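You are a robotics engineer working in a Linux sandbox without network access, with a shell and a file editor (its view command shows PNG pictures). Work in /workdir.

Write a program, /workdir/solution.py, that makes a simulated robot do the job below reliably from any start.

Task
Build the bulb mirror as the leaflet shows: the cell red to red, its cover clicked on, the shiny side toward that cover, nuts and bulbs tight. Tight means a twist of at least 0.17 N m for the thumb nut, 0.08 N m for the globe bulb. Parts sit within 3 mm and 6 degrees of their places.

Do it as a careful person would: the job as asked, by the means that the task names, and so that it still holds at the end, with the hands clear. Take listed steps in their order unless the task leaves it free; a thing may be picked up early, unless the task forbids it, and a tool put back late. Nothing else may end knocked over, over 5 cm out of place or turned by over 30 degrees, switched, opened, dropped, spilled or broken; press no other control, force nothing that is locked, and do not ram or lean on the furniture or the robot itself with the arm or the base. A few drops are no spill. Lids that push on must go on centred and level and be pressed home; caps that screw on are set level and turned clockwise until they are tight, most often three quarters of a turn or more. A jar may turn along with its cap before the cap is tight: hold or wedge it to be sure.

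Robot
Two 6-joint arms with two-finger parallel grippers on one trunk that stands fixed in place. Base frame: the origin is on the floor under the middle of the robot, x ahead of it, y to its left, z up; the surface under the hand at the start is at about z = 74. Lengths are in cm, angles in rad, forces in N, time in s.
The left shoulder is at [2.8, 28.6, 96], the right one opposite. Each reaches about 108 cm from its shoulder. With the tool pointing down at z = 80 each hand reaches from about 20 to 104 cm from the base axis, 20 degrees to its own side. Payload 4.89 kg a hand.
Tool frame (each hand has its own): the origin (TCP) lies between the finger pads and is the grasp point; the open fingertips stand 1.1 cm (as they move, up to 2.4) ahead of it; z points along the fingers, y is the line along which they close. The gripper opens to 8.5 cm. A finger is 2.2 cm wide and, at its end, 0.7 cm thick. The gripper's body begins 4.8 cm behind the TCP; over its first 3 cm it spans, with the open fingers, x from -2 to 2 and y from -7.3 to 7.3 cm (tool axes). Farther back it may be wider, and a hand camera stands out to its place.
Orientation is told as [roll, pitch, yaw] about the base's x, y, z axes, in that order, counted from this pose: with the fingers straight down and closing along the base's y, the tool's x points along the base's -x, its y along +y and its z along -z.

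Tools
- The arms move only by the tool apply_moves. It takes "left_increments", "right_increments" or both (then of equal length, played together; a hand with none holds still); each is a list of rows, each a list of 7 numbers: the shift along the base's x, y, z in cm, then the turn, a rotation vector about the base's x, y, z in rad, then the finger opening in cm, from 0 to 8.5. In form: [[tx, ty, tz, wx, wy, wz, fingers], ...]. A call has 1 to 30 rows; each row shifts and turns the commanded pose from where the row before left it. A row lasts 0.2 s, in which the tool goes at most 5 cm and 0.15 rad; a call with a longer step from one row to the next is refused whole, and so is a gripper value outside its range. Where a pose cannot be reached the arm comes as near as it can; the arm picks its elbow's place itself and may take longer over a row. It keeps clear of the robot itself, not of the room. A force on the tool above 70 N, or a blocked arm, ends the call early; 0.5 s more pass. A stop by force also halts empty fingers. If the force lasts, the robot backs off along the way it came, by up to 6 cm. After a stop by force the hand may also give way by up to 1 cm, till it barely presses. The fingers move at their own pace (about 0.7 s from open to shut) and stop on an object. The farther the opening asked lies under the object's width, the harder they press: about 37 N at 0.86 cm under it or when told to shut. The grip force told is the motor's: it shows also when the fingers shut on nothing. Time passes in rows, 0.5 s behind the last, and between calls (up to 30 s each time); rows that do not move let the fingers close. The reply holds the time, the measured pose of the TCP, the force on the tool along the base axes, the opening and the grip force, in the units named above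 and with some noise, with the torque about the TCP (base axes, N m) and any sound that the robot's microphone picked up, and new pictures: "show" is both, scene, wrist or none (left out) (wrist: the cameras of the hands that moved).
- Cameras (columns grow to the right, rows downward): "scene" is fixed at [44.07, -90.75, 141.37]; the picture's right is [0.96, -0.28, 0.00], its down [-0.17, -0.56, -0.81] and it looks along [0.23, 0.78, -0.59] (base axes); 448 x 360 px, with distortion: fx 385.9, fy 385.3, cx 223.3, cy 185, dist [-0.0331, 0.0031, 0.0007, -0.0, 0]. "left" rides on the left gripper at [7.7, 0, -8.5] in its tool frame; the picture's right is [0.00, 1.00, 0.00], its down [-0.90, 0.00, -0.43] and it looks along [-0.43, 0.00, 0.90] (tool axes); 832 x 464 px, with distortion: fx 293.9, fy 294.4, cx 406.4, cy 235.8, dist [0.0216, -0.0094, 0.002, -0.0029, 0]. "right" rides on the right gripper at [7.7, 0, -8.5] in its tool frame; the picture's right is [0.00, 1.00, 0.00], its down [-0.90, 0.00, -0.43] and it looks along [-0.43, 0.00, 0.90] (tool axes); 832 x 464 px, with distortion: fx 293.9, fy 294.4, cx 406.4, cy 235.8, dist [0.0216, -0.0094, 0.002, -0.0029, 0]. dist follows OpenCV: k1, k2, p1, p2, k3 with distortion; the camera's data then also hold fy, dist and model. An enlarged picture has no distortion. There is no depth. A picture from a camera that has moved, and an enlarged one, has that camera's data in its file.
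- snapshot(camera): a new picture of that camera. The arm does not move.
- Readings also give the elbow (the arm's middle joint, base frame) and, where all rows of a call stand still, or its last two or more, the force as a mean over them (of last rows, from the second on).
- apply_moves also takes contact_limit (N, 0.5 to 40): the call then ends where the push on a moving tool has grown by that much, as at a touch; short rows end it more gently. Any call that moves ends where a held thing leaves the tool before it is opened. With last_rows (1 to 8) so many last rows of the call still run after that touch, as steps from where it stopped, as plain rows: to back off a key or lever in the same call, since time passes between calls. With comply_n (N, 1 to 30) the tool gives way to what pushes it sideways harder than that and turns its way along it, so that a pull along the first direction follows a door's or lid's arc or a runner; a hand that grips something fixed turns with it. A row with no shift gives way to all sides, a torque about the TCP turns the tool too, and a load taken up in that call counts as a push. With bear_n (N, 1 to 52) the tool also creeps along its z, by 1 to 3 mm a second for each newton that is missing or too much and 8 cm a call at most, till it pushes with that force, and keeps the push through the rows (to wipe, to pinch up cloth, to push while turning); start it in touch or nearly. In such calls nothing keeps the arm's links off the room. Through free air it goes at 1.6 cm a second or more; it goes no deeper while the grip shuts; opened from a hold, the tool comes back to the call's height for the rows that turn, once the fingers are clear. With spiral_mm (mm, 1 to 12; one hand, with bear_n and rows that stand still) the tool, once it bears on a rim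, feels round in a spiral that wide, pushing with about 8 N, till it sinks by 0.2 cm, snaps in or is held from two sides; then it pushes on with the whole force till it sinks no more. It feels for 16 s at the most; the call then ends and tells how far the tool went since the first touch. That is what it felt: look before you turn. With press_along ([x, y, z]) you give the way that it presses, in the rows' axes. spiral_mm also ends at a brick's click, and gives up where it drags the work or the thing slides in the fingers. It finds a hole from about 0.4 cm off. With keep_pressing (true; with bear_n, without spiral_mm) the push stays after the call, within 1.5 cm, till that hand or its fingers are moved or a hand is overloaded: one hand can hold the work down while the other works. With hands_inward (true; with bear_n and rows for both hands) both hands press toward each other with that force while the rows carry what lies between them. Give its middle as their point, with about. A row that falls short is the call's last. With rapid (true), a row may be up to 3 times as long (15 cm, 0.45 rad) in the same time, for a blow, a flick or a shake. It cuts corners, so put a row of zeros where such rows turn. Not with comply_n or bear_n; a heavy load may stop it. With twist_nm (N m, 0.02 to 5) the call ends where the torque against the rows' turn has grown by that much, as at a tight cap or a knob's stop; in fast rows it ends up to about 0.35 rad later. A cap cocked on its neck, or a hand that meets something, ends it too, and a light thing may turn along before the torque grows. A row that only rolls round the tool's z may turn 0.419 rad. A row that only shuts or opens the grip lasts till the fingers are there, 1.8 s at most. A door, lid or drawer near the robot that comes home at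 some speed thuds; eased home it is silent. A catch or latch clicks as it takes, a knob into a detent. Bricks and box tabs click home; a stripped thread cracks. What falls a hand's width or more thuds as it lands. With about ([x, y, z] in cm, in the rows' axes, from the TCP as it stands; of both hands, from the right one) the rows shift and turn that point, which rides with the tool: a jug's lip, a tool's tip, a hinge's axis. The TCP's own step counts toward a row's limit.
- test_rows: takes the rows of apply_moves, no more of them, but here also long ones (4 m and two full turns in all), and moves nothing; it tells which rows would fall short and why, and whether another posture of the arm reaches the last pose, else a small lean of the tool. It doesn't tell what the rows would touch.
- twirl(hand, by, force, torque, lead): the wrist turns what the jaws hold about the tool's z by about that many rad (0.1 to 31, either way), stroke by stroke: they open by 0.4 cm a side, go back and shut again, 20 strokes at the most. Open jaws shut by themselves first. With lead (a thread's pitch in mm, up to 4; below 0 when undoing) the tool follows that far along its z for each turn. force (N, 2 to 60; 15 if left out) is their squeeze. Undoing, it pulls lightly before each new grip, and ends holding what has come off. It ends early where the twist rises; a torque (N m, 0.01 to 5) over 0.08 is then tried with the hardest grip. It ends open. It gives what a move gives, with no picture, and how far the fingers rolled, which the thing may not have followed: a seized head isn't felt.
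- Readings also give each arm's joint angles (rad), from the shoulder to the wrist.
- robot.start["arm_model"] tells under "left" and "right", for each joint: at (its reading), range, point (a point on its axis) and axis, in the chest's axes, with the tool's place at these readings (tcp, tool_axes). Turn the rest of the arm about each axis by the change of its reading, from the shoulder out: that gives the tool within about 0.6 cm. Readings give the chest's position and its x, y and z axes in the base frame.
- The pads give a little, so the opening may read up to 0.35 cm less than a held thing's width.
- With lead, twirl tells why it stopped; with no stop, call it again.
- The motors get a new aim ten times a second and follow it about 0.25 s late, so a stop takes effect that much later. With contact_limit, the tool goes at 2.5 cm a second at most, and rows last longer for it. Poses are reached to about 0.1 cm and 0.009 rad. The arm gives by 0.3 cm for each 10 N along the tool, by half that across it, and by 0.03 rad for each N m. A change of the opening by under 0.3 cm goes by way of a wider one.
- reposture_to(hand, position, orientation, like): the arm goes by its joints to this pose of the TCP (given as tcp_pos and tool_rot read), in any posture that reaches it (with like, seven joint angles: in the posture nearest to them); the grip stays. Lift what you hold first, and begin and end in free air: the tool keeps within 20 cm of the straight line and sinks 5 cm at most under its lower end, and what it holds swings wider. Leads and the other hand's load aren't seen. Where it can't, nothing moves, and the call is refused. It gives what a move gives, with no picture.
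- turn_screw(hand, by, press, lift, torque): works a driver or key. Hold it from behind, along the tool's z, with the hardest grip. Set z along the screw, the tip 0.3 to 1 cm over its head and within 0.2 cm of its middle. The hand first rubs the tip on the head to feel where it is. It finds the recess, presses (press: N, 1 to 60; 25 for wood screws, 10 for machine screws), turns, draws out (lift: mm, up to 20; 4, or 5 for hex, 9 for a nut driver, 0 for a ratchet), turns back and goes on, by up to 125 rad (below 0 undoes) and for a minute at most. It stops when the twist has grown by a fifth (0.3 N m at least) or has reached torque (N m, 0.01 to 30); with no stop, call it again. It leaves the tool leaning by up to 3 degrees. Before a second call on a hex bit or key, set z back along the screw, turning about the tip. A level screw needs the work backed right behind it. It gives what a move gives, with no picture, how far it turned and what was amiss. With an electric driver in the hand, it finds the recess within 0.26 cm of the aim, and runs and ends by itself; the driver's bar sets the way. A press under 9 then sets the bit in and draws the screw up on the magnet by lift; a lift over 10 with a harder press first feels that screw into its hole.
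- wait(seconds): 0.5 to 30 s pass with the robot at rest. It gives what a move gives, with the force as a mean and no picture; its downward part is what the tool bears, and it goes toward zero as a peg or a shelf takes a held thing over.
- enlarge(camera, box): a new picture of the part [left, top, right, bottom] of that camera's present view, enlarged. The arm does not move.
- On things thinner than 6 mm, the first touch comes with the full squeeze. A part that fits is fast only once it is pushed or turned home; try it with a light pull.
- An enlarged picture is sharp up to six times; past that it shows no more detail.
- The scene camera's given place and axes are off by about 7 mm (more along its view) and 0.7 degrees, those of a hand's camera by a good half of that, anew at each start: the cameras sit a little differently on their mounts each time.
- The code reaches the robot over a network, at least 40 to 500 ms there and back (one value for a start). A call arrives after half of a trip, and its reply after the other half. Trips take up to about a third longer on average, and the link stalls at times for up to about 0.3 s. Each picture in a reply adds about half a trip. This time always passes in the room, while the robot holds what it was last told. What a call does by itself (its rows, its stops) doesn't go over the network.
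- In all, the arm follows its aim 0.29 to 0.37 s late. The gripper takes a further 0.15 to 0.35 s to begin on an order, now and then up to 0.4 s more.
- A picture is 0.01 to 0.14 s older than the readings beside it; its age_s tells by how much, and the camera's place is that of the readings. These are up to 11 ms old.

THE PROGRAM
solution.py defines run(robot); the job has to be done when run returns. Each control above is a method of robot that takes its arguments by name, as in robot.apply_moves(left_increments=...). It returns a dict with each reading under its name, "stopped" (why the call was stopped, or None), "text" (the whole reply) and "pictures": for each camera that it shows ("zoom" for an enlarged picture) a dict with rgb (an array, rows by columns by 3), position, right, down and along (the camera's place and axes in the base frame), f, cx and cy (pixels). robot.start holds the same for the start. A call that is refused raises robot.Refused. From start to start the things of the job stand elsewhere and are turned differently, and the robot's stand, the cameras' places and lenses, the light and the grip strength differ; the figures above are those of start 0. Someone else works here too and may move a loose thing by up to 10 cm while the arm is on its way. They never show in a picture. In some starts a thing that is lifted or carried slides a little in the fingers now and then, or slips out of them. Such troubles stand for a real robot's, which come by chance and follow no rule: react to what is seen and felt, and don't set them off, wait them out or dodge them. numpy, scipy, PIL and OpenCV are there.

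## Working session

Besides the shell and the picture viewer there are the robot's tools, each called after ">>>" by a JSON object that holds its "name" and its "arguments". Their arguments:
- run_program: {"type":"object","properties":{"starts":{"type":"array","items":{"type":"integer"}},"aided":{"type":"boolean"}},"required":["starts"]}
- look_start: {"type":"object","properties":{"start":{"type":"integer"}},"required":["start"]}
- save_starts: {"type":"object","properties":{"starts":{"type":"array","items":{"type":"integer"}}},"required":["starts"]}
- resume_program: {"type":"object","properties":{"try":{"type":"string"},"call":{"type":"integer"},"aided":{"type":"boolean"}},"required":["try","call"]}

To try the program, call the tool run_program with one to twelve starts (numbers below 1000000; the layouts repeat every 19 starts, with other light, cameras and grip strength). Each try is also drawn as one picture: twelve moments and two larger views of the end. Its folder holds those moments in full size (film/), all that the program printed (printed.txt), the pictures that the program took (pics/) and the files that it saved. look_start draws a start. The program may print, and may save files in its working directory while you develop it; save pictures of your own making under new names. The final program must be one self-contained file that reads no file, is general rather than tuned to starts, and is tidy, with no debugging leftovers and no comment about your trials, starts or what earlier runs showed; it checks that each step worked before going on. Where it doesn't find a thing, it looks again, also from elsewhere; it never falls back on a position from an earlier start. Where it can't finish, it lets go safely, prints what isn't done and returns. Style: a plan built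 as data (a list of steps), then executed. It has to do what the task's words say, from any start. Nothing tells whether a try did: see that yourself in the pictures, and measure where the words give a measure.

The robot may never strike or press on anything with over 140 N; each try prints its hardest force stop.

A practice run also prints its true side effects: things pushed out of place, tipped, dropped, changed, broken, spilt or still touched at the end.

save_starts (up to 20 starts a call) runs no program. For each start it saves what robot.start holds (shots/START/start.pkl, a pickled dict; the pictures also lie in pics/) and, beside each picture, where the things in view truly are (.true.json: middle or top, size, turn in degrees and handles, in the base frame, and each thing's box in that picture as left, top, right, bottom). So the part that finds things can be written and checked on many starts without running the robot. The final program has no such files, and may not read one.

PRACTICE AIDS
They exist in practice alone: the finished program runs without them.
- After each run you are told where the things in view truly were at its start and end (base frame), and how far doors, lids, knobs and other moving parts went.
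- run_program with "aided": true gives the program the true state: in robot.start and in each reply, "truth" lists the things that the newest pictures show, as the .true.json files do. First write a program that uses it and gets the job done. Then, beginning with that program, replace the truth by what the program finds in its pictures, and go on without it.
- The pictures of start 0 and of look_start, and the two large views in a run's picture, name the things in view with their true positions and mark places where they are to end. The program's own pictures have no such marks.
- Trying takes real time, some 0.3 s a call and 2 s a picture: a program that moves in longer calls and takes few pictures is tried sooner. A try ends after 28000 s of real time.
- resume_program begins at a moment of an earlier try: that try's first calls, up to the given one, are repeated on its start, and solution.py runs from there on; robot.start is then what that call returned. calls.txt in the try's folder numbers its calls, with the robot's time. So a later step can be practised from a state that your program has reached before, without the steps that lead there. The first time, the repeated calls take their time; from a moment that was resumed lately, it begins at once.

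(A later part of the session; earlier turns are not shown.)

>>> {"name": "run_program", "arguments": {"starts": [0,1,3,6,7,8,9,12,13,14,15,18]}}

```text
start 0: the program ran to its end; ended at 11 s after 4 calls; force stops 0; side effects: none; picture: runs/009_start0/film.png
truly, at the start (base frame, cm): mirror foot middle [78.2, -7.2, 82.2], turned -81.0 degrees; grooved post middle [70.4, 29.6, 80.0], turned 176.0 degrees; grooved post middle [69.4, 15.6, 80.0], turned 176.0 degrees; mirror panel middle [77.3, 22.0, 79.9], turned -94.0 degrees; light bar middle [73.8, 38.4, 76.0], turned 7.0 degrees; battery cell middle [61.9, -30.0, 75.4], turned -90.0 degrees; battery cover middle [67.3, -42.9, 75.7], turned 64.0 degrees; thumb nut middle [83.5, -23.7, 74.6], turned -27.0 degrees; thumb nut middle [53.7, -39.6, 74.6], turned -7.0 degrees; globe bulb middle [62.1, -3.0, 76.2], turned -156.0 degrees; globe bulb middle [63.2, -15.2, 76.2], turned -21.0 degrees; globe bulb middle [78.5, -54.1, 76.2], turned 57.0 degrees; bulb tray middle [68.5, -36.0, 75.0], turned -90.0 degrees; frame tray middle [68.1, 22.7, 75.7], turned -94.0 degrees
truly, at the end (base frame, cm): mirror foot middle [78.2, -7.2, 82.2], turned -81.0 degrees; grooved post middle [70.4, 29.6, 80.0], turned 176.0 degrees; grooved post middle [69.4, 15.6, 80.0], turned 176.0 degrees; mirror panel middle [77.3, 22.0, 79.9], turned -94.0 degrees; light bar middle [73.8, 38.4, 76.0], turned 7.0 degrees; battery cell middle [61.9, -30.0, 75.4], turned -90.0 degrees; battery cover middle [67.3, -42.9, 75.7], turned 64.0 degrees; thumb nut middle [83.5, -23.7, 74.6], turned -27.0 degrees; thumb nut middle [53.7, -39.6, 74.6], turned -7.0 degrees; globe bulb middle [62.1, -3.0, 76.2],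 turned -156.0 degrees; globe bulb middle [63.2, -15.2, 76.2], turned -21.0 degrees; globe bulb middle [78.5, -54.1, 76.2], turned 57.0 degrees; bulb tray middle [68.5, -36.0, 75.0], turned -90.0 degrees

start 1: the program ran to its end; ended at 11 s after 4 calls; force stops 0; side effects: none; picture: runs/009_start1/film.png
truly, at the start (base frame, cm): mirror foot middle [64.8, 2.1, 82.2], turned -154.0 degrees; grooved post middle [71.8, 34.3, 80.0], turned -177.0 degrees; grooved post middle [72.5, 20.3, 80.0], turned -177.0 degrees; mirror panel middle [79.5, 27.6, 79.9], turned -87.0 degrees; light bar middle [59.8, 27.1, 76.7], turned -63.0 degrees; battery cell middle [63.2, -18.2, 75.4], turned -85.0 degrees; battery cover middle [52.6, -22.0, 75.2], turned 111.0 degrees; thumb nut middle [53.6, -36.5, 74.6], turned -124.0 degrees; thumb nut middle [60.4, -26.6, 75.1], turned -99.0 degrees; globe bulb middle [59.7, -36.4, 77.1], turned -20.0 degrees; globe bulb middle [75.2, -13.6, 76.7], turned -4.0 degrees; globe bulb middle [81.6, 0.1, 76.2], turned -92.0 degrees; bulb tray middle [70.3, -23.6, 75.0], turned -85.0 degrees; frame tray middle [70.3, 27.2, 75.7], turned -87.0 degrees; mirror leaflet middle [95.8, -2.2, 87.3], turned -87.0 degrees
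truly, at the end (base frame, cm): mirror foot middle [64.8, 2.1, 82.2], turned -154.0 degrees; grooved post middle [71.8, 34.3, 80.0], turned -177.0 degrees; grooved post middle [72.5, 20.3, 80.0], turned -177.0 degrees; mirror panel middle [79.5, 27.6, 79.9], turned -87.0 degrees; light bar middle [59.8, 27.1, 76.7], turned -63.0 degrees; battery cell middle [63.2, -18.2, 75.4], turned -85.0 degrees; battery cover middle [52.6, -22.0, 75.2], turned 111.0 degrees; thumb nut middle [53.6, -36.5, 74.6], turned -124.0 degrees; thumb nut middle [60.4, -26.6, 75.1], turned -99.0 degrees; globe bulb middle [59.7, -36.4, 77.1], turned -20.0 degrees; globe bulb middle [75.2, -13.6, 76.7], turned -4.0 degrees; globe bulb middle [81.6, 0.1, 76.2], turned -92.0 degrees

start 3: the program ran to its end; ended at 12 s after 4 calls; force stops 0; side effects: none; picture: runs/009_start3/film.png
truly, at the start (base frame, cm): mirror foot middle [56.1, -10.3, 82.2], turned 94.0 degrees; grooved post middle [52.0, 28.8, 80.0], turned 173.0 degrees; grooved post middle [50.2, 15.0, 80.0], turned 173.0 degrees; mirror panel middle [58.4, 20.9, 79.9], turned -97.0 degrees; light bar middle [38.2, 13.5, 76.7], turned 69.0 degrees; battery cell middle [41.9, -30.0, 75.4], turned -90.0 degrees; battery cover middle [45.4, -53.8, 75.2], turned -87.0 degrees; thumb nut middle [58.9, -33.4, 75.1], turned 12.0 degrees; thumb nut middle [39.4, -50.8, 74.6], turned -177.0 degrees; globe bulb middle [31.6, -16.8, 76.2], turned -176.0 degrees; globe bulb middle [78.0, -35.8, 76.2], turned 173.0 degrees; globe bulb middle [64.1, -42.0, 76.2], turned 110.0 degrees; bulb tray middle [48.5, -36.0, 75.0], turned -90.0 degrees; frame tray middle [49.3, 22.1, 75.7], turned -97.0 degrees;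 mirror leaflet middle [75.4, -4.9, 87.3], turned -92.0 degrees
truly, at the end (base frame, cm): mirror foot middle [56.1, -10.3, 82.2], turned 94.0 degrees; grooved post middle [52.0, 28.8, 80.0], turned 173.0 degrees; grooved post middle [50.2, 15.0, 80.0], turned 173.0 degrees; mirror panel middle [58.4, 20.9, 79.9], turned -97.0 degrees; light bar middle [38.2, 13.5, 76.7], turned 69.0 degrees; battery cell middle [41.9, -30.0, 75.4], turned -90.0 degrees; battery cover middle [45.4, -53.8, 75.2], turned -87.0 degrees; thumb nut middle [58.9, -33.4, 75.1], turned 12.0 degrees; thumb nut middle [39.4, -50.8, 74.6], turned -177.0 degrees; globe bulb middle [31.6, -16.8, 76.2], turned -176.0 degrees; globe bulb middle [78.0, -35.8, 76.2], turned 173.0 degrees; globe bulb middle [64.1, -42.0, 76.2], turned 110.0 degrees; bulb tray middle [48.5, -36.0, 75.0], turned -90.0 degrees; frame tray middle [49.3, 22.1, 75.7], turned -97.0 degrees; mirror leaflet middle [75.4, -4.9, 87.3], turned -92.0 degrees

start 6: the program ran to its end; ended at 12 s after 4 calls; force stops 0; side effects: none; picture: runs/009_start6/film.png
truly, at the start (base frame, cm): mirror foot middle [42.5, 5.7, 82.2], turned 174.0 degrees; grooved post middle [48.3, 39.6, 80.0], turned -171.0 degrees; grooved post middle [50.4, 25.8, 80.0], turned -171.0 degrees; mirror panel middle [56.7, 33.8, 79.9], turned -81.0 degrees; light bar middle [41.3, 47.2, 75.6], turned -160.0 degrees; battery cell middle [41.9, -20.0, 75.4], turned -90.0 degrees; battery cover middle [39.7, -30.6, 75.7], turned -89.0 degrees; thumb nut middle [57.9, -4.0, 74.6], turned 174.0 degrees; thumb nut middle [37.4, -5.4, 74.6], turned 174.0 degrees; globe bulb middle [53.1, -13.2, 76.2], turned 54.0 degrees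; globe bulb middle [48.6, -27.3, 76.7], turned 64.0 degrees; globe bulb middle [66.5, -41.8, 76.2], turned -144.0 degrees; bulb tray middle [48.5, -26.0, 75.0], turned -90.0 degrees; mirror leaflet middle [75.0, -5.1, 87.3], turned -85.0 degrees; frame tray middle [47.6, 32.4, 75.7], turned -81.0 degrees
truly, at the end (base frame, cm): mirror foot middle [42.5, 5.7, 82.2], turned 174.0 degrees; grooved post middle [48.3, 39.6, 80.0], turned -171.0 degrees; grooved post middle [50.4, 25.8, 80.0], turned -171.0 degrees; mirror panel middle [56.7, 33.8, 79.9], turned -81.0 degrees; light bar middle [41.3, 47.2, 75.6], turned -160.0 degrees; battery cell middle [41.9, -20.0, 75.4], turned -90.0 degrees; battery cover middle [39.7, -30.6, 75.7], turned -89.0 degrees; thumb nut middle [57.9, -4.0, 74.6], turned 174.0 degrees; thumb nut middle [37.4, -5.4, 74.6], turned 174.0 degrees; globe bulb middle [53.1, -13.2, 76.2], turned 54.0 degrees; globe bulb middle [48.6, -27.3, 76.7], turned 64.0 degrees; globe bulb middle [66.5, -41.8, 76.2], turned -144.0 degrees; bulb tray middle [48.5, -26.0, 75.0], turned -90.0 degrees; mirror leaflet middle [75.0, -5.1, 87.3], turned -85.0 degrees; frame tray middle [47.6, 32.4, 75.7], turned -81.0 degrees

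start 7: the program ran to its end; ended at 12 s after 4 calls; force stops 0; side effects: none; picture: runs/009_start7/film.png
truly, at the start (base frame, cm): mirror foot middle [61.3, 14.1, 82.2], turned -58.0 degrees; grooved post middle [71.0, 49.8, 80.0], turned -173.0 degrees; grooved post middle [72.8, 35.9, 80.0], turned -173.0 degrees; mirror panel middle [79.2, 43.8, 79.9], turned -83.0 degrees; light bar middle [73.8, 57.6, 75.6], turned 180.0 degrees; battery cell middle [61.9, -10.0, 75.4], turned -90.0 degrees; battery cover middle [52.7, -11.3, 75.2], turned 65.0 degrees; thumb nut middle [81.6, 13.5, 74.6], turned 56.0 degrees; thumb nut middle [61.2, -26.6, 75.2], turned -149.0 degrees; globe bulb middle [94.0, -18.1, 76.2], turned 3.0 degrees; globe bulb middle [79.2, 7.7, 76.2], turned -61.0 degrees; globe bulb middle [76.0, -31.1, 76.2], turned -2.0 degrees; bulb tray middle [68.5, -16.0, 75.0], turned -90.0 degrees; frame tray middle [70.1, 42.6, 75.7], turned -83.0 degrees
truly, at the end (base frame, cm): mirror foot middle [61.3, 14.1, 82.2], turned -58.0 degrees; grooved post middle [71.0, 49.8, 80.0], turned -173.0 degrees; grooved post middle [72.8, 35.9, 80.0], turned -173.0 degrees; mirror panel middle [79.2, 43.8, 79.9], turned -83.0 degrees; light bar middle [73.8, 57.6, 75.6], turned 180.0 degrees; battery cell middle [61.9, -10.0, 75.4], turned -90.0 degrees; battery cover middle [52.7, -11.3, 75.2], turned 65.0 degrees; thumb nut middle [81.6, 13.5, 74.6], turned 56.0 degrees; thumb nut middle [61.2, -26.6, 75.2], turned -149.0 degrees; globe bulb middle [94.0, -18.1, 76.2], turned 3.0 degrees; globe bulb middle [79.2, 7.7, 76.2], turned -61.0 degrees; globe bulb middle [76.0, -31.1, 76.2], turned -2.0 degrees

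start 8: the program ran to its end; ended at 12 s after 4 calls; force stops 0; side effects: none; picture: runs/009_start8/film.png
truly, at the start (base frame, cm): mirror foot middle [64.8, 0.3, 82.2], turned -75.0 degrees; grooved post middle [60.5, 39.6, 80.0], turned -174.0 degrees; grooved post middle [62.0, 25.6, 80.0], turned -174.0 degrees; mirror panel middle [68.6, 33.4, 79.9], turned -84.0 degrees; light bar middle [52.4, 16.5, 76.4], turned -90.0 degrees; battery cell middle [51.9, -20.0, 75.4], turned -90.0 degrees; battery cover middle [42.6, -33.0, 75.2], turned -95.0 degrees; thumb nut middle [46.1, -7.2, 74.6], turned -2.0 degrees; thumb nut middle [55.3, -42.4, 74.6], turned 40.0 degrees; globe bulb middle [81.5, -34.5, 75.2], turned -96.0 degrees; globe bulb middle [59.8, -27.1, 76.7], turned 5.0 degrees; globe bulb middle [43.2, -23.8, 76.2], turned -32.0 degrees; mirror leaflet middle [86.1, 6.7, 87.3], turned -95.0 degrees; frame tray middle [59.4, 32.4, 75.7], turned -84.0 degrees; bulb tray middle [58.5, -26.0, 75.0], turned -90.0 degrees
truly, at the end (base frame, cm): mirror foot middle [64.8, 0.3, 82.2], turned -75.0 degrees; grooved post middle [60.5, 39.6, 80.0], turned -174.0 degrees; grooved post middle [62.0, 25.6, 80.0], turned -174.0 degrees; mirror panel middle [68.6, 33.4, 79.9], turned -84.0 degrees; light bar middle [52.4, 16.5, 76.4], turned -90.0 degrees; battery cell middle [51.9, -20.0, 75.4], turned -90.0 degrees; battery cover middle [42.6, -33.0, 75.2], turned -95.0 degrees; thumb nut middle [46.1, -7.2, 74.6], turned -2.0 degrees; thumb nut middle [55.3, -42.4, 74.6], turned 40.0 degrees; globe bulb middle [81.5, -34.5, 75.2], turned -96.0 degrees; globe bulb middle [59.8, -27.1, 76.7], turned 5.0 degrees; globe bulb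 middle [43.2, -23.8, 76.2], turned -32.0 degrees; bulb tray middle [58.5, -26.0, 75.0], turned -90.0 degrees

start 9: the program ran to its end; ended at 13 s after 4 calls; force stops 0; side effects: none; picture: runs/009_start9/film.png
truly, at the start (base frame, cm): mirror foot middle [53.7, 3.3, 82.2], turned 159.0 degrees; grooved post middle [62.3, 44.5, 80.0], turned -180.0 degrees; grooved post middle [62.4, 30.5, 80.0], turned -180.0 degrees; mirror panel middle [69.8, 37.6, 79.9], turned -90.0 degrees; light bar middle [61.7, 17.3, 75.6], turned -167.0 degrees; battery cell middle [51.9, -15.0, 75.4], turned -90.0 degrees; battery cover middle [57.8, -23.4, 75.7], turned -30.0 degrees; thumb nut middle [71.2, 9.4, 74.6], turned 34.0 degrees; thumb nut middle [42.9, -22.0, 74.6], turned -151.0 degrees; globe bulb middle [76.1, -21.0, 76.2], turned -87.0 degrees; globe bulb middle [57.1, -30.6, 76.7], turned 23.0 degrees; globe bulb middle [58.6, -38.6, 76.2], turned 176.0 degrees; bulb tray middle [58.5, -21.0, 75.0], turned -90.0 degrees; mirror leaflet middle [86.3, 10.9, 87.3], turned -92.0 degrees; frame tray middle [60.6, 37.5, 75.7], turned -90.0 degrees
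truly, at the end (base frame, cm): mirror foot middle [53.7, 3.3, 82.2], turned 159.0 degrees; grooved post middle [62.3, 44.5, 80.0], turned -180.0 degrees; grooved post middle [62.4, 30.5, 80.0], turned -180.0 degrees; mirror panel middle [69.8, 37.6, 79.9], turned -90.0 degrees; light bar middle [61.7, 17.3, 75.6], turned -167.0 degrees; battery cell middle [51.9, -15.0, 75.4], turned -90.0 degrees; battery cover middle [57.8, -23.4, 75.7], turned -30.0 degrees; thumb nut middle [71.2, 9.4, 74.6], turned 34.0 degrees; thumb nut middle [42.9, -22.0, 74.6], turned -151.0 degrees; globe bulb middle [76.1, -21.0, 76.2], turned -87.0 degrees; globe bulb middle [57.1, -30.6, 76.7], turned 23.0 degrees; globe bulb middle [58.6, -38.6, 76.2], turned 176.0 degrees

start 12: the program ran to its end; ended at 10 s after 4 calls; force stops 0; side effects: none; picture: runs/009_start12/film.png
truly, at the start (base frame, cm): mirror foot middle [51.1, -1.9, 82.2], turned 32.0 degrees; grooved post middle [57.0, 32.4, 80.0], turned 178.0 degrees; grooved post middle [56.5, 18.5, 80.0], turned 178.0 degrees; mirror panel middle [64.1, 25.2, 79.9], turned -92.0 degrees; light bar middle [48.5, 25.8, 76.9], turned -92.0 degrees; battery cell middle [46.9, -25.0, 75.4], turned -90.0 degrees; battery cover middle [42.0, -47.8, 75.2], turned -173.0 degrees; thumb nut middle [55.8, -47.4, 74.6], turned -88.0 degrees; thumb nut middle [38.2, -32.7, 74.6], turned 34.0 degrees; globe bulb middle [38.1, -25.1, 76.2], turned 77.0 degrees; globe bulb middle [63.9, -33.2, 76.7], turned 144.0 degrees; globe bulb middle [54.1, -29.8, 76.7], turned 146.0 degrees; bulb tray middle [53.5, -31.0, 75.0], turned -90.0 degrees; frame tray middle [54.9, 25.5, 75.7], turned -92.0 degrees; mirror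 leaflet middle [80.9, -11.4, 87.3], turned -101.0 degrees
truly, at the end (base frame, cm): mirror foot middle [51.1, -1.9, 82.2], turned 32.0 degrees; grooved post middle [57.0, 32.4, 80.0], turned 178.0 degrees; grooved post middle [56.5, 18.5, 80.0], turned 178.0 degrees; mirror panel middle [64.1, 25.2, 79.9], turned -92.0 degrees; light bar middle [48.5, 25.8, 76.9], turned -92.0 degrees; battery cell middle [46.9, -25.0, 75.4], turned -90.0 degrees; battery cover middle [42.0, -47.8, 75.2], turned -173.0 degrees; thumb nut middle [55.8, -47.4, 74.6], turned -88.0 degrees; thumb nut middle [38.2, -32.7, 74.6], turned 34.0 degrees; globe bulb middle [38.1, -25.1, 76.2], turned 77.0 degrees; globe bulb middle [63.9, -33.2, 76.7], turned 144.0 degrees; globe bulb middle [54.1, -29.8, 76.7], turned 146.0 degrees; bulb tray middle [53.5, -31.0, 75.0], turned -90.0 degrees; frame tray middle [54.9, 25.5, 75.7], turned -92.0 degrees

start 13: the program ran to its end; ended at 11 s after 4 calls; force stops 0; side effects: none; picture: runs/009_start13/film.png
truly, at the start (base frame, cm): mirror foot middle [65.3, 11.1, 82.2], turned 86.0 degrees; grooved post middle [60.7, 49.1, 80.0], turned -174.0 degrees; grooved post middle [62.0, 35.2, 80.0], turned -174.0 degrees; mirror panel middle [68.7, 42.8, 79.9], turned -84.0 degrees; light bar middle [52.2, 20.0, 76.1], turned -100.0 degrees; battery cell middle [52.1, -9.4, 75.4], turned -88.0 degrees; battery cover middle [54.8, -37.3, 75.2], turned 169.0 degrees; thumb nut middle [49.7, 0.9, 74.6], turned -9.0 degrees; thumb nut middle [80.9, -29.4, 74.6], turned -132.0 degrees; globe bulb middle [43.3, -23.9, 76.2], turned -171.0 degrees; globe bulb middle [52.3, -17.4, 76.7], turned 84.0 degrees; globe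 bulb middle [47.7, -6.6, 75.8], turned -83.0 degrees; bulb tray middle [59.0, -15.1, 75.0], turned -88.0 degrees; frame tray middle [59.5, 42.0, 75.7], turned -84.0 degrees; mirror leaflet middle [85.8, 8.4, 87.3], turned -91.0 degrees
truly, at the end (base frame, cm): mirror foot middle [65.3, 11.1, 82.2], turned 86.0 degrees; grooved post middle [60.7, 49.1, 80.0], turned -174.0 degrees; grooved post middle [62.0, 35.2, 80.0], turned -174.0 degrees; mirror panel middle [68.7, 42.8, 79.9], turned -84.0 degrees; light bar middle [52.2, 20.0, 76.1], turned -100.0 degrees; battery cell middle [52.1, -9.4, 75.4], turned -88.0 degrees; battery cover middle [54.8, -37.3, 75.2], turned 169.0 degrees; thumb nut middle [49.7, 0.9, 74.6], turned -9.0 degrees; thumb nut middle [80.9, -29.4, 74.6], turned -132.0 degrees; globe bulb middle [43.3, -23.9, 76.2], turned -171.0 degrees; globe bulb middle [52.3, -17.4, 76.7], turned 84.0 degrees; globe bulb middle [47.7, -6.6, 75.8], turned -83.0 degrees

start 14: the program ran to its end; ended at 11 s after 4 calls; force stops 0; side effects: none; picture: runs/009_start14/film.png
truly, at the start (base frame, cm): mirror foot middle [55.5, -8.0, 82.2], turned -90.0 degrees; grooved post middle [57.7, 29.3, 80.0], turned 178.0 degrees; grooved post middle [57.1, 15.3, 80.0], turned 178.0 degrees; mirror panel middle [64.8, 22.0, 79.9], turned -92.0 degrees; light bar middle [42.6, 6.5, 76.0], turned -72.0 degrees; battery cell middle [46.9, -30.0, 75.4], turned -90.0 degrees; battery cover middle [52.8, -41.6, 75.7], turned 116.0 degrees; thumb nut middle [65.9, -49.0, 74.9], turned 151.0 degrees; thumb nut middle [46.4, -15.9, 74.6], turned -43.0 degrees; globe bulb middle [65.9, -5.4, 76.2], turned 116.0 degrees; globe bulb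 middle [51.5, -50.7, 76.2], turned 20.0 degrees; globe bulb middle [68.7, -37.1, 76.2], turned 98.0 degrees; bulb tray middle [53.5, -36.0, 75.0], turned -90.0 degrees; frame tray middle [55.6, 22.4, 75.7], turned -92.0 degrees; mirror leaflet middle [80.7, -3.6, 87.3], turned -89.0 degrees
truly, at the end (base frame, cm): mirror foot middle [55.5, -8.0, 82.2], turned -90.0 degrees; grooved post middle [57.7, 29.3, 80.0], turned 178.0 degrees; grooved post middle [57.1, 15.3, 80.0], turned 178.0 degrees; mirror panel middle [64.8, 22.0, 79.9], turned -92.0 degrees; light bar middle [42.6, 6.5, 76.0], turned -72.0 degrees; battery cell middle [46.9, -30.0, 75.4], turned -90.0 degrees; battery cover middle [52.8, -41.6, 75.7], turned 116.0 degrees; thumb nut middle [65.9, -49.0, 74.9], turned 151.0 degrees; thumb nut middle [46.4, -15.9, 74.6], turned -43.0 degrees; globe bulb middle [65.9, -5.4, 76.2], turned 116.0 degrees; globe bulb middle [51.5, -50.7, 76.2], turned 20.0 degrees; globe bulb middle [68.7, -37.1, 76.2], turned 98.0 degrees; bulb tray middle [53.5, -36.0, 75.0], turned -90.0 degrees; frame tray middle [55.6, 22.4, 75.7], turned -92.0 degrees

start 15: the program ran to its end; ended at 12 s after 4 calls; force stops 0; side effects: none; picture: runs/009_start15/film.png
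truly, at the start (base frame, cm): mirror foot middle [49.5, -6.2, 82.2], turned -174.0 degrees; grooved post middle [49.0, 27.6, 80.0], turned -163.0 degrees; grooved post middle [53.1, 14.2, 80.0], turned -163.0 degrees; mirror panel middle [58.1, 23.1, 79.9], turned -73.0 degrees; light bar middle [40.8, 12.8, 76.4], turned -83.0 degrees; battery cell middle [41.9, -30.0, 75.4], turned -90.0 degrees; battery cover middle [56.0, -43.6, 75.7], turned -87.0 degrees; thumb nut middle [36.9, -19.3, 74.6], turned 127.0 degrees; thumb nut middle [64.2, -52.0, 74.6], turned 120.0 degrees; globe bulb middle [47.7, -18.0, 76.2], turned -133.0 degrees; globe bulb middle [65.4, -38.2, 76.2], turned 91.0 degrees; globe bulb middle [34.4, -30.4, 76.2], turned -58.0 degrees; mirror leaflet middle [76.0, -8.0, 87.3], turned -90.0 degrees; frame tray middle [49.3, 20.4, 75.7], turned -73.0 degrees; bulb tray middle [48.5, -36.0, 75.0], turned -90.0 degrees
truly, at the end (base frame, cm): mirror foot middle [49.5, -6.2, 82.2], turned -174.0 degrees; grooved post middle [49.0, 27.6, 80.0], turned -163.0 degrees; grooved post middle [53.1, 14.2, 80.0], turned -163.0 degrees; mirror panel middle [58.1, 23.1, 79.9], turned -73.0 degrees; light bar middle [40.8, 12.8, 76.4], turned -83.0 degrees; battery cell middle [41.9, -30.0, 75.4], turned -90.0 degrees; battery cover middle [56.0, -43.6, 75.7], turned -87.0 degrees; thumb nut middle [36.9, -19.3, 74.6], turned 127.0 degrees; thumb nut middle [64.2, -52.0, 74.6], turned 120.0 degrees; globe bulb middle [47.7, -18.0, 76.2], turned -133.0 degrees; globe bulb middle [65.4, -38.2, 76.2], turned 91.0 degrees; globe bulb middle [34.4, -30.4, 76.2], turned -58.0 degrees; bulb tray middle [48.5, -36.0, 75.0], turned -90.0 degrees; frame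 tray middle [49.3, 20.4, 75.7], turned -73.0 degrees

start 18: the program ran to its end; ended at 11 s after 4 calls; force stops 0; side effects: none; picture: runs/009_start18/film.png
truly, at the start (base frame, cm): mirror foot middle [64.6, -7.3, 82.2], turned -82.0 degrees; grooved post middle [67.4, 29.9, 80.0], turned 178.0 degrees; grooved post middle [67.1, 15.9, 80.0], turned 178.0 degrees; mirror panel middle [74.7, 22.7, 79.9], turned -92.0 degrees; light bar middle [62.3, 27.0, 76.6], turned 92.0 degrees; battery cell middle [58.7, -28.7, 75.4], turned -95.0 degrees; battery cover middle [47.9, -33.6, 75.2], turned -98.0 degrees; thumb nut middle [54.3, -15.5, 74.6], turned 37.0 degrees; thumb nut middle [57.0, -47.8, 74.9], turned 167.0 degrees; globe bulb middle [53.7, -8.0, 76.2], turned 115.0 degrees; globe bulb middle [48.2, -7.4, 76.2], turned -85.0 degrees; globe bulb middle [75.4, -10.4, 76.2], turned 1.0 degrees; bulb tray middle [64.8, -35.3, 75.0], turned -95.0 degrees; frame tray middle [65.5, 23.0, 75.7], turned -92.0 degrees; mirror leaflet middle [90.2, -8.3, 87.3], turned -93.0 degrees
truly, at the end (base frame, cm): mirror foot middle [64.6, -7.3, 82.2], turned -82.0 degrees; grooved post middle [67.4, 29.9, 80.0], turned 178.0 degrees; grooved post middle [67.1, 15.9, 80.0], turned 178.0 degrees; mirror panel middle [74.7, 22.7, 79.9], turned -92.0 degrees; light bar middle [62.3, 27.0, 76.6], turned 92.0 degrees; battery cell middle [58.7, -28.7, 75.4], turned -95.0 degrees; battery cover middle [47.9, -33.6, 75.2], turned -98.0 degrees; thumb nut middle [54.3, -15.5, 74.6], turned 37.0 degrees; thumb nut middle [57.0, -47.8, 74.9], turned 167.0 degrees; globe bulb middle [53.7, -8.0, 76.2], turned 115.0 degrees; globe bulb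 middle [48.2, -7.4, 76.2], turned -85.0 degrees; globe bulb middle [75.4, -10.4, 76.2], turned 1.0 degrees; bulb tray middle [64.8, -35.3, 75.0], turned -95.0 degrees; frame tray middle [65.5, 23.0, 75.7], turned -92.0 degrees
```

```bash
cd /workdir; tail -qn1 runs/0{09,1*,2*}_*/log.txt; ls runs
```

```text
1797883354.2786927 1797883372.599291
1797883354.036122 1797883371.4626176
1797883410.4906003 1797883427.2598796
1797883381.2440953 1797883397.9280572
1797883354.0550642 1797883372.7030506
1797883410.9474661 1797883429.4606717
1797883410.9052901 1797883429.674704
1797883382.4695427 1797883401.2408469
1797883382.085686 1797883401.2121005
1797883354.0313623 1797883371.5697742
1797883381.3666854 1797883400.030107
1797883410.9630985 1797883430.5605621
002_start1
003_start2
004_start2
005_start2
006_start2
007_start2
008_start2
009_start0
009_start1
009_start12
009_start13
009_start14
009_start15
009_start18
009_start3
009_start6
009_start7
009_start8
009_start9tail: cannot open 'runs/01*_*/log.txt' for reading: No such file or directory
tail: cannot open 'runs/02*_*/log.txt' for reading: No such file or directory
```

```bash
cd /workdir && ls && cat src/a_geometry.py
```

```text
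dev
pics
runs
shots
solution.py
src
start0
tmp
# ---------------------------------------------------------------- geometry
EX, EY, EZ = np.eye(3)
DOWN = np.diag([-1.0, 1.0, -1.0])


def unit(v):
    v = np.asarray(v, float)
    return v / (np.linalg.norm(v, axis=-1, keepdims=True) + 1e-12)


def rot(vector):
    return cv2.Rodrigues(np.asarray(vector, float))[0]


def rotvec(matrix):
    return Rotation.from_matrix(matrix[:3, :3]).as_rotvec()


def frame(place=(0, 0, 0), axes=np.eye(3)):
    pose = np.eye(4)
    pose[:3, :3], pose[:3, 3] = axes, place
    return pose


def inverse(pose):
    return frame(-pose[:3, :3].T @ pose[:3, 3], pose[:3, :3].T)


def carry(pose, points):
    return np.asarray(points, float) @ pose[:3, :3].T + pose[:3, 3]


def shifted(pose, step):
    return frame(pose[:3, 3] + step, pose[:3, :3])


def twist(change):
    return frame(change[:3], rot(change[3:]))


def heading(vector):
    return np.arctan2(vector[1], vector[0])


def wrap(angle):
    return (angle + np.pi) % (2 * np.pi) - np.pi


def angle_between(a, b):
    return np.arccos(np.clip(unit(a) @ unit(b), -1, 1))


def turn_onto(a, b):
    """The shortest rotation that takes direction a to direction b."""
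    axis = np.cross(a, b)
    if np.linalg.norm(axis) < 1e-9:
        axis = np.cross(a, [0.6, 0.64, 0.48])
    return rot(unit(axis) * angle_between(a, b))


def blend(a, b, share):
    turn = rotvec(b[:3, :3] @ a[:3, :3].T)
    return frame(a[:3, 3] + share * (b[:3, 3] - a[:3, 3]), rot(share * turn) @ a[:3, :3])


def gap(a, b):
    """Distance (cm) and angle (rad) between two poses."""
    return np.linalg.norm(a[:3, 3] - b[:3, 3]), np.linalg.norm(rotvec(b[:3, :3] @ a[:3, :3].T))
```

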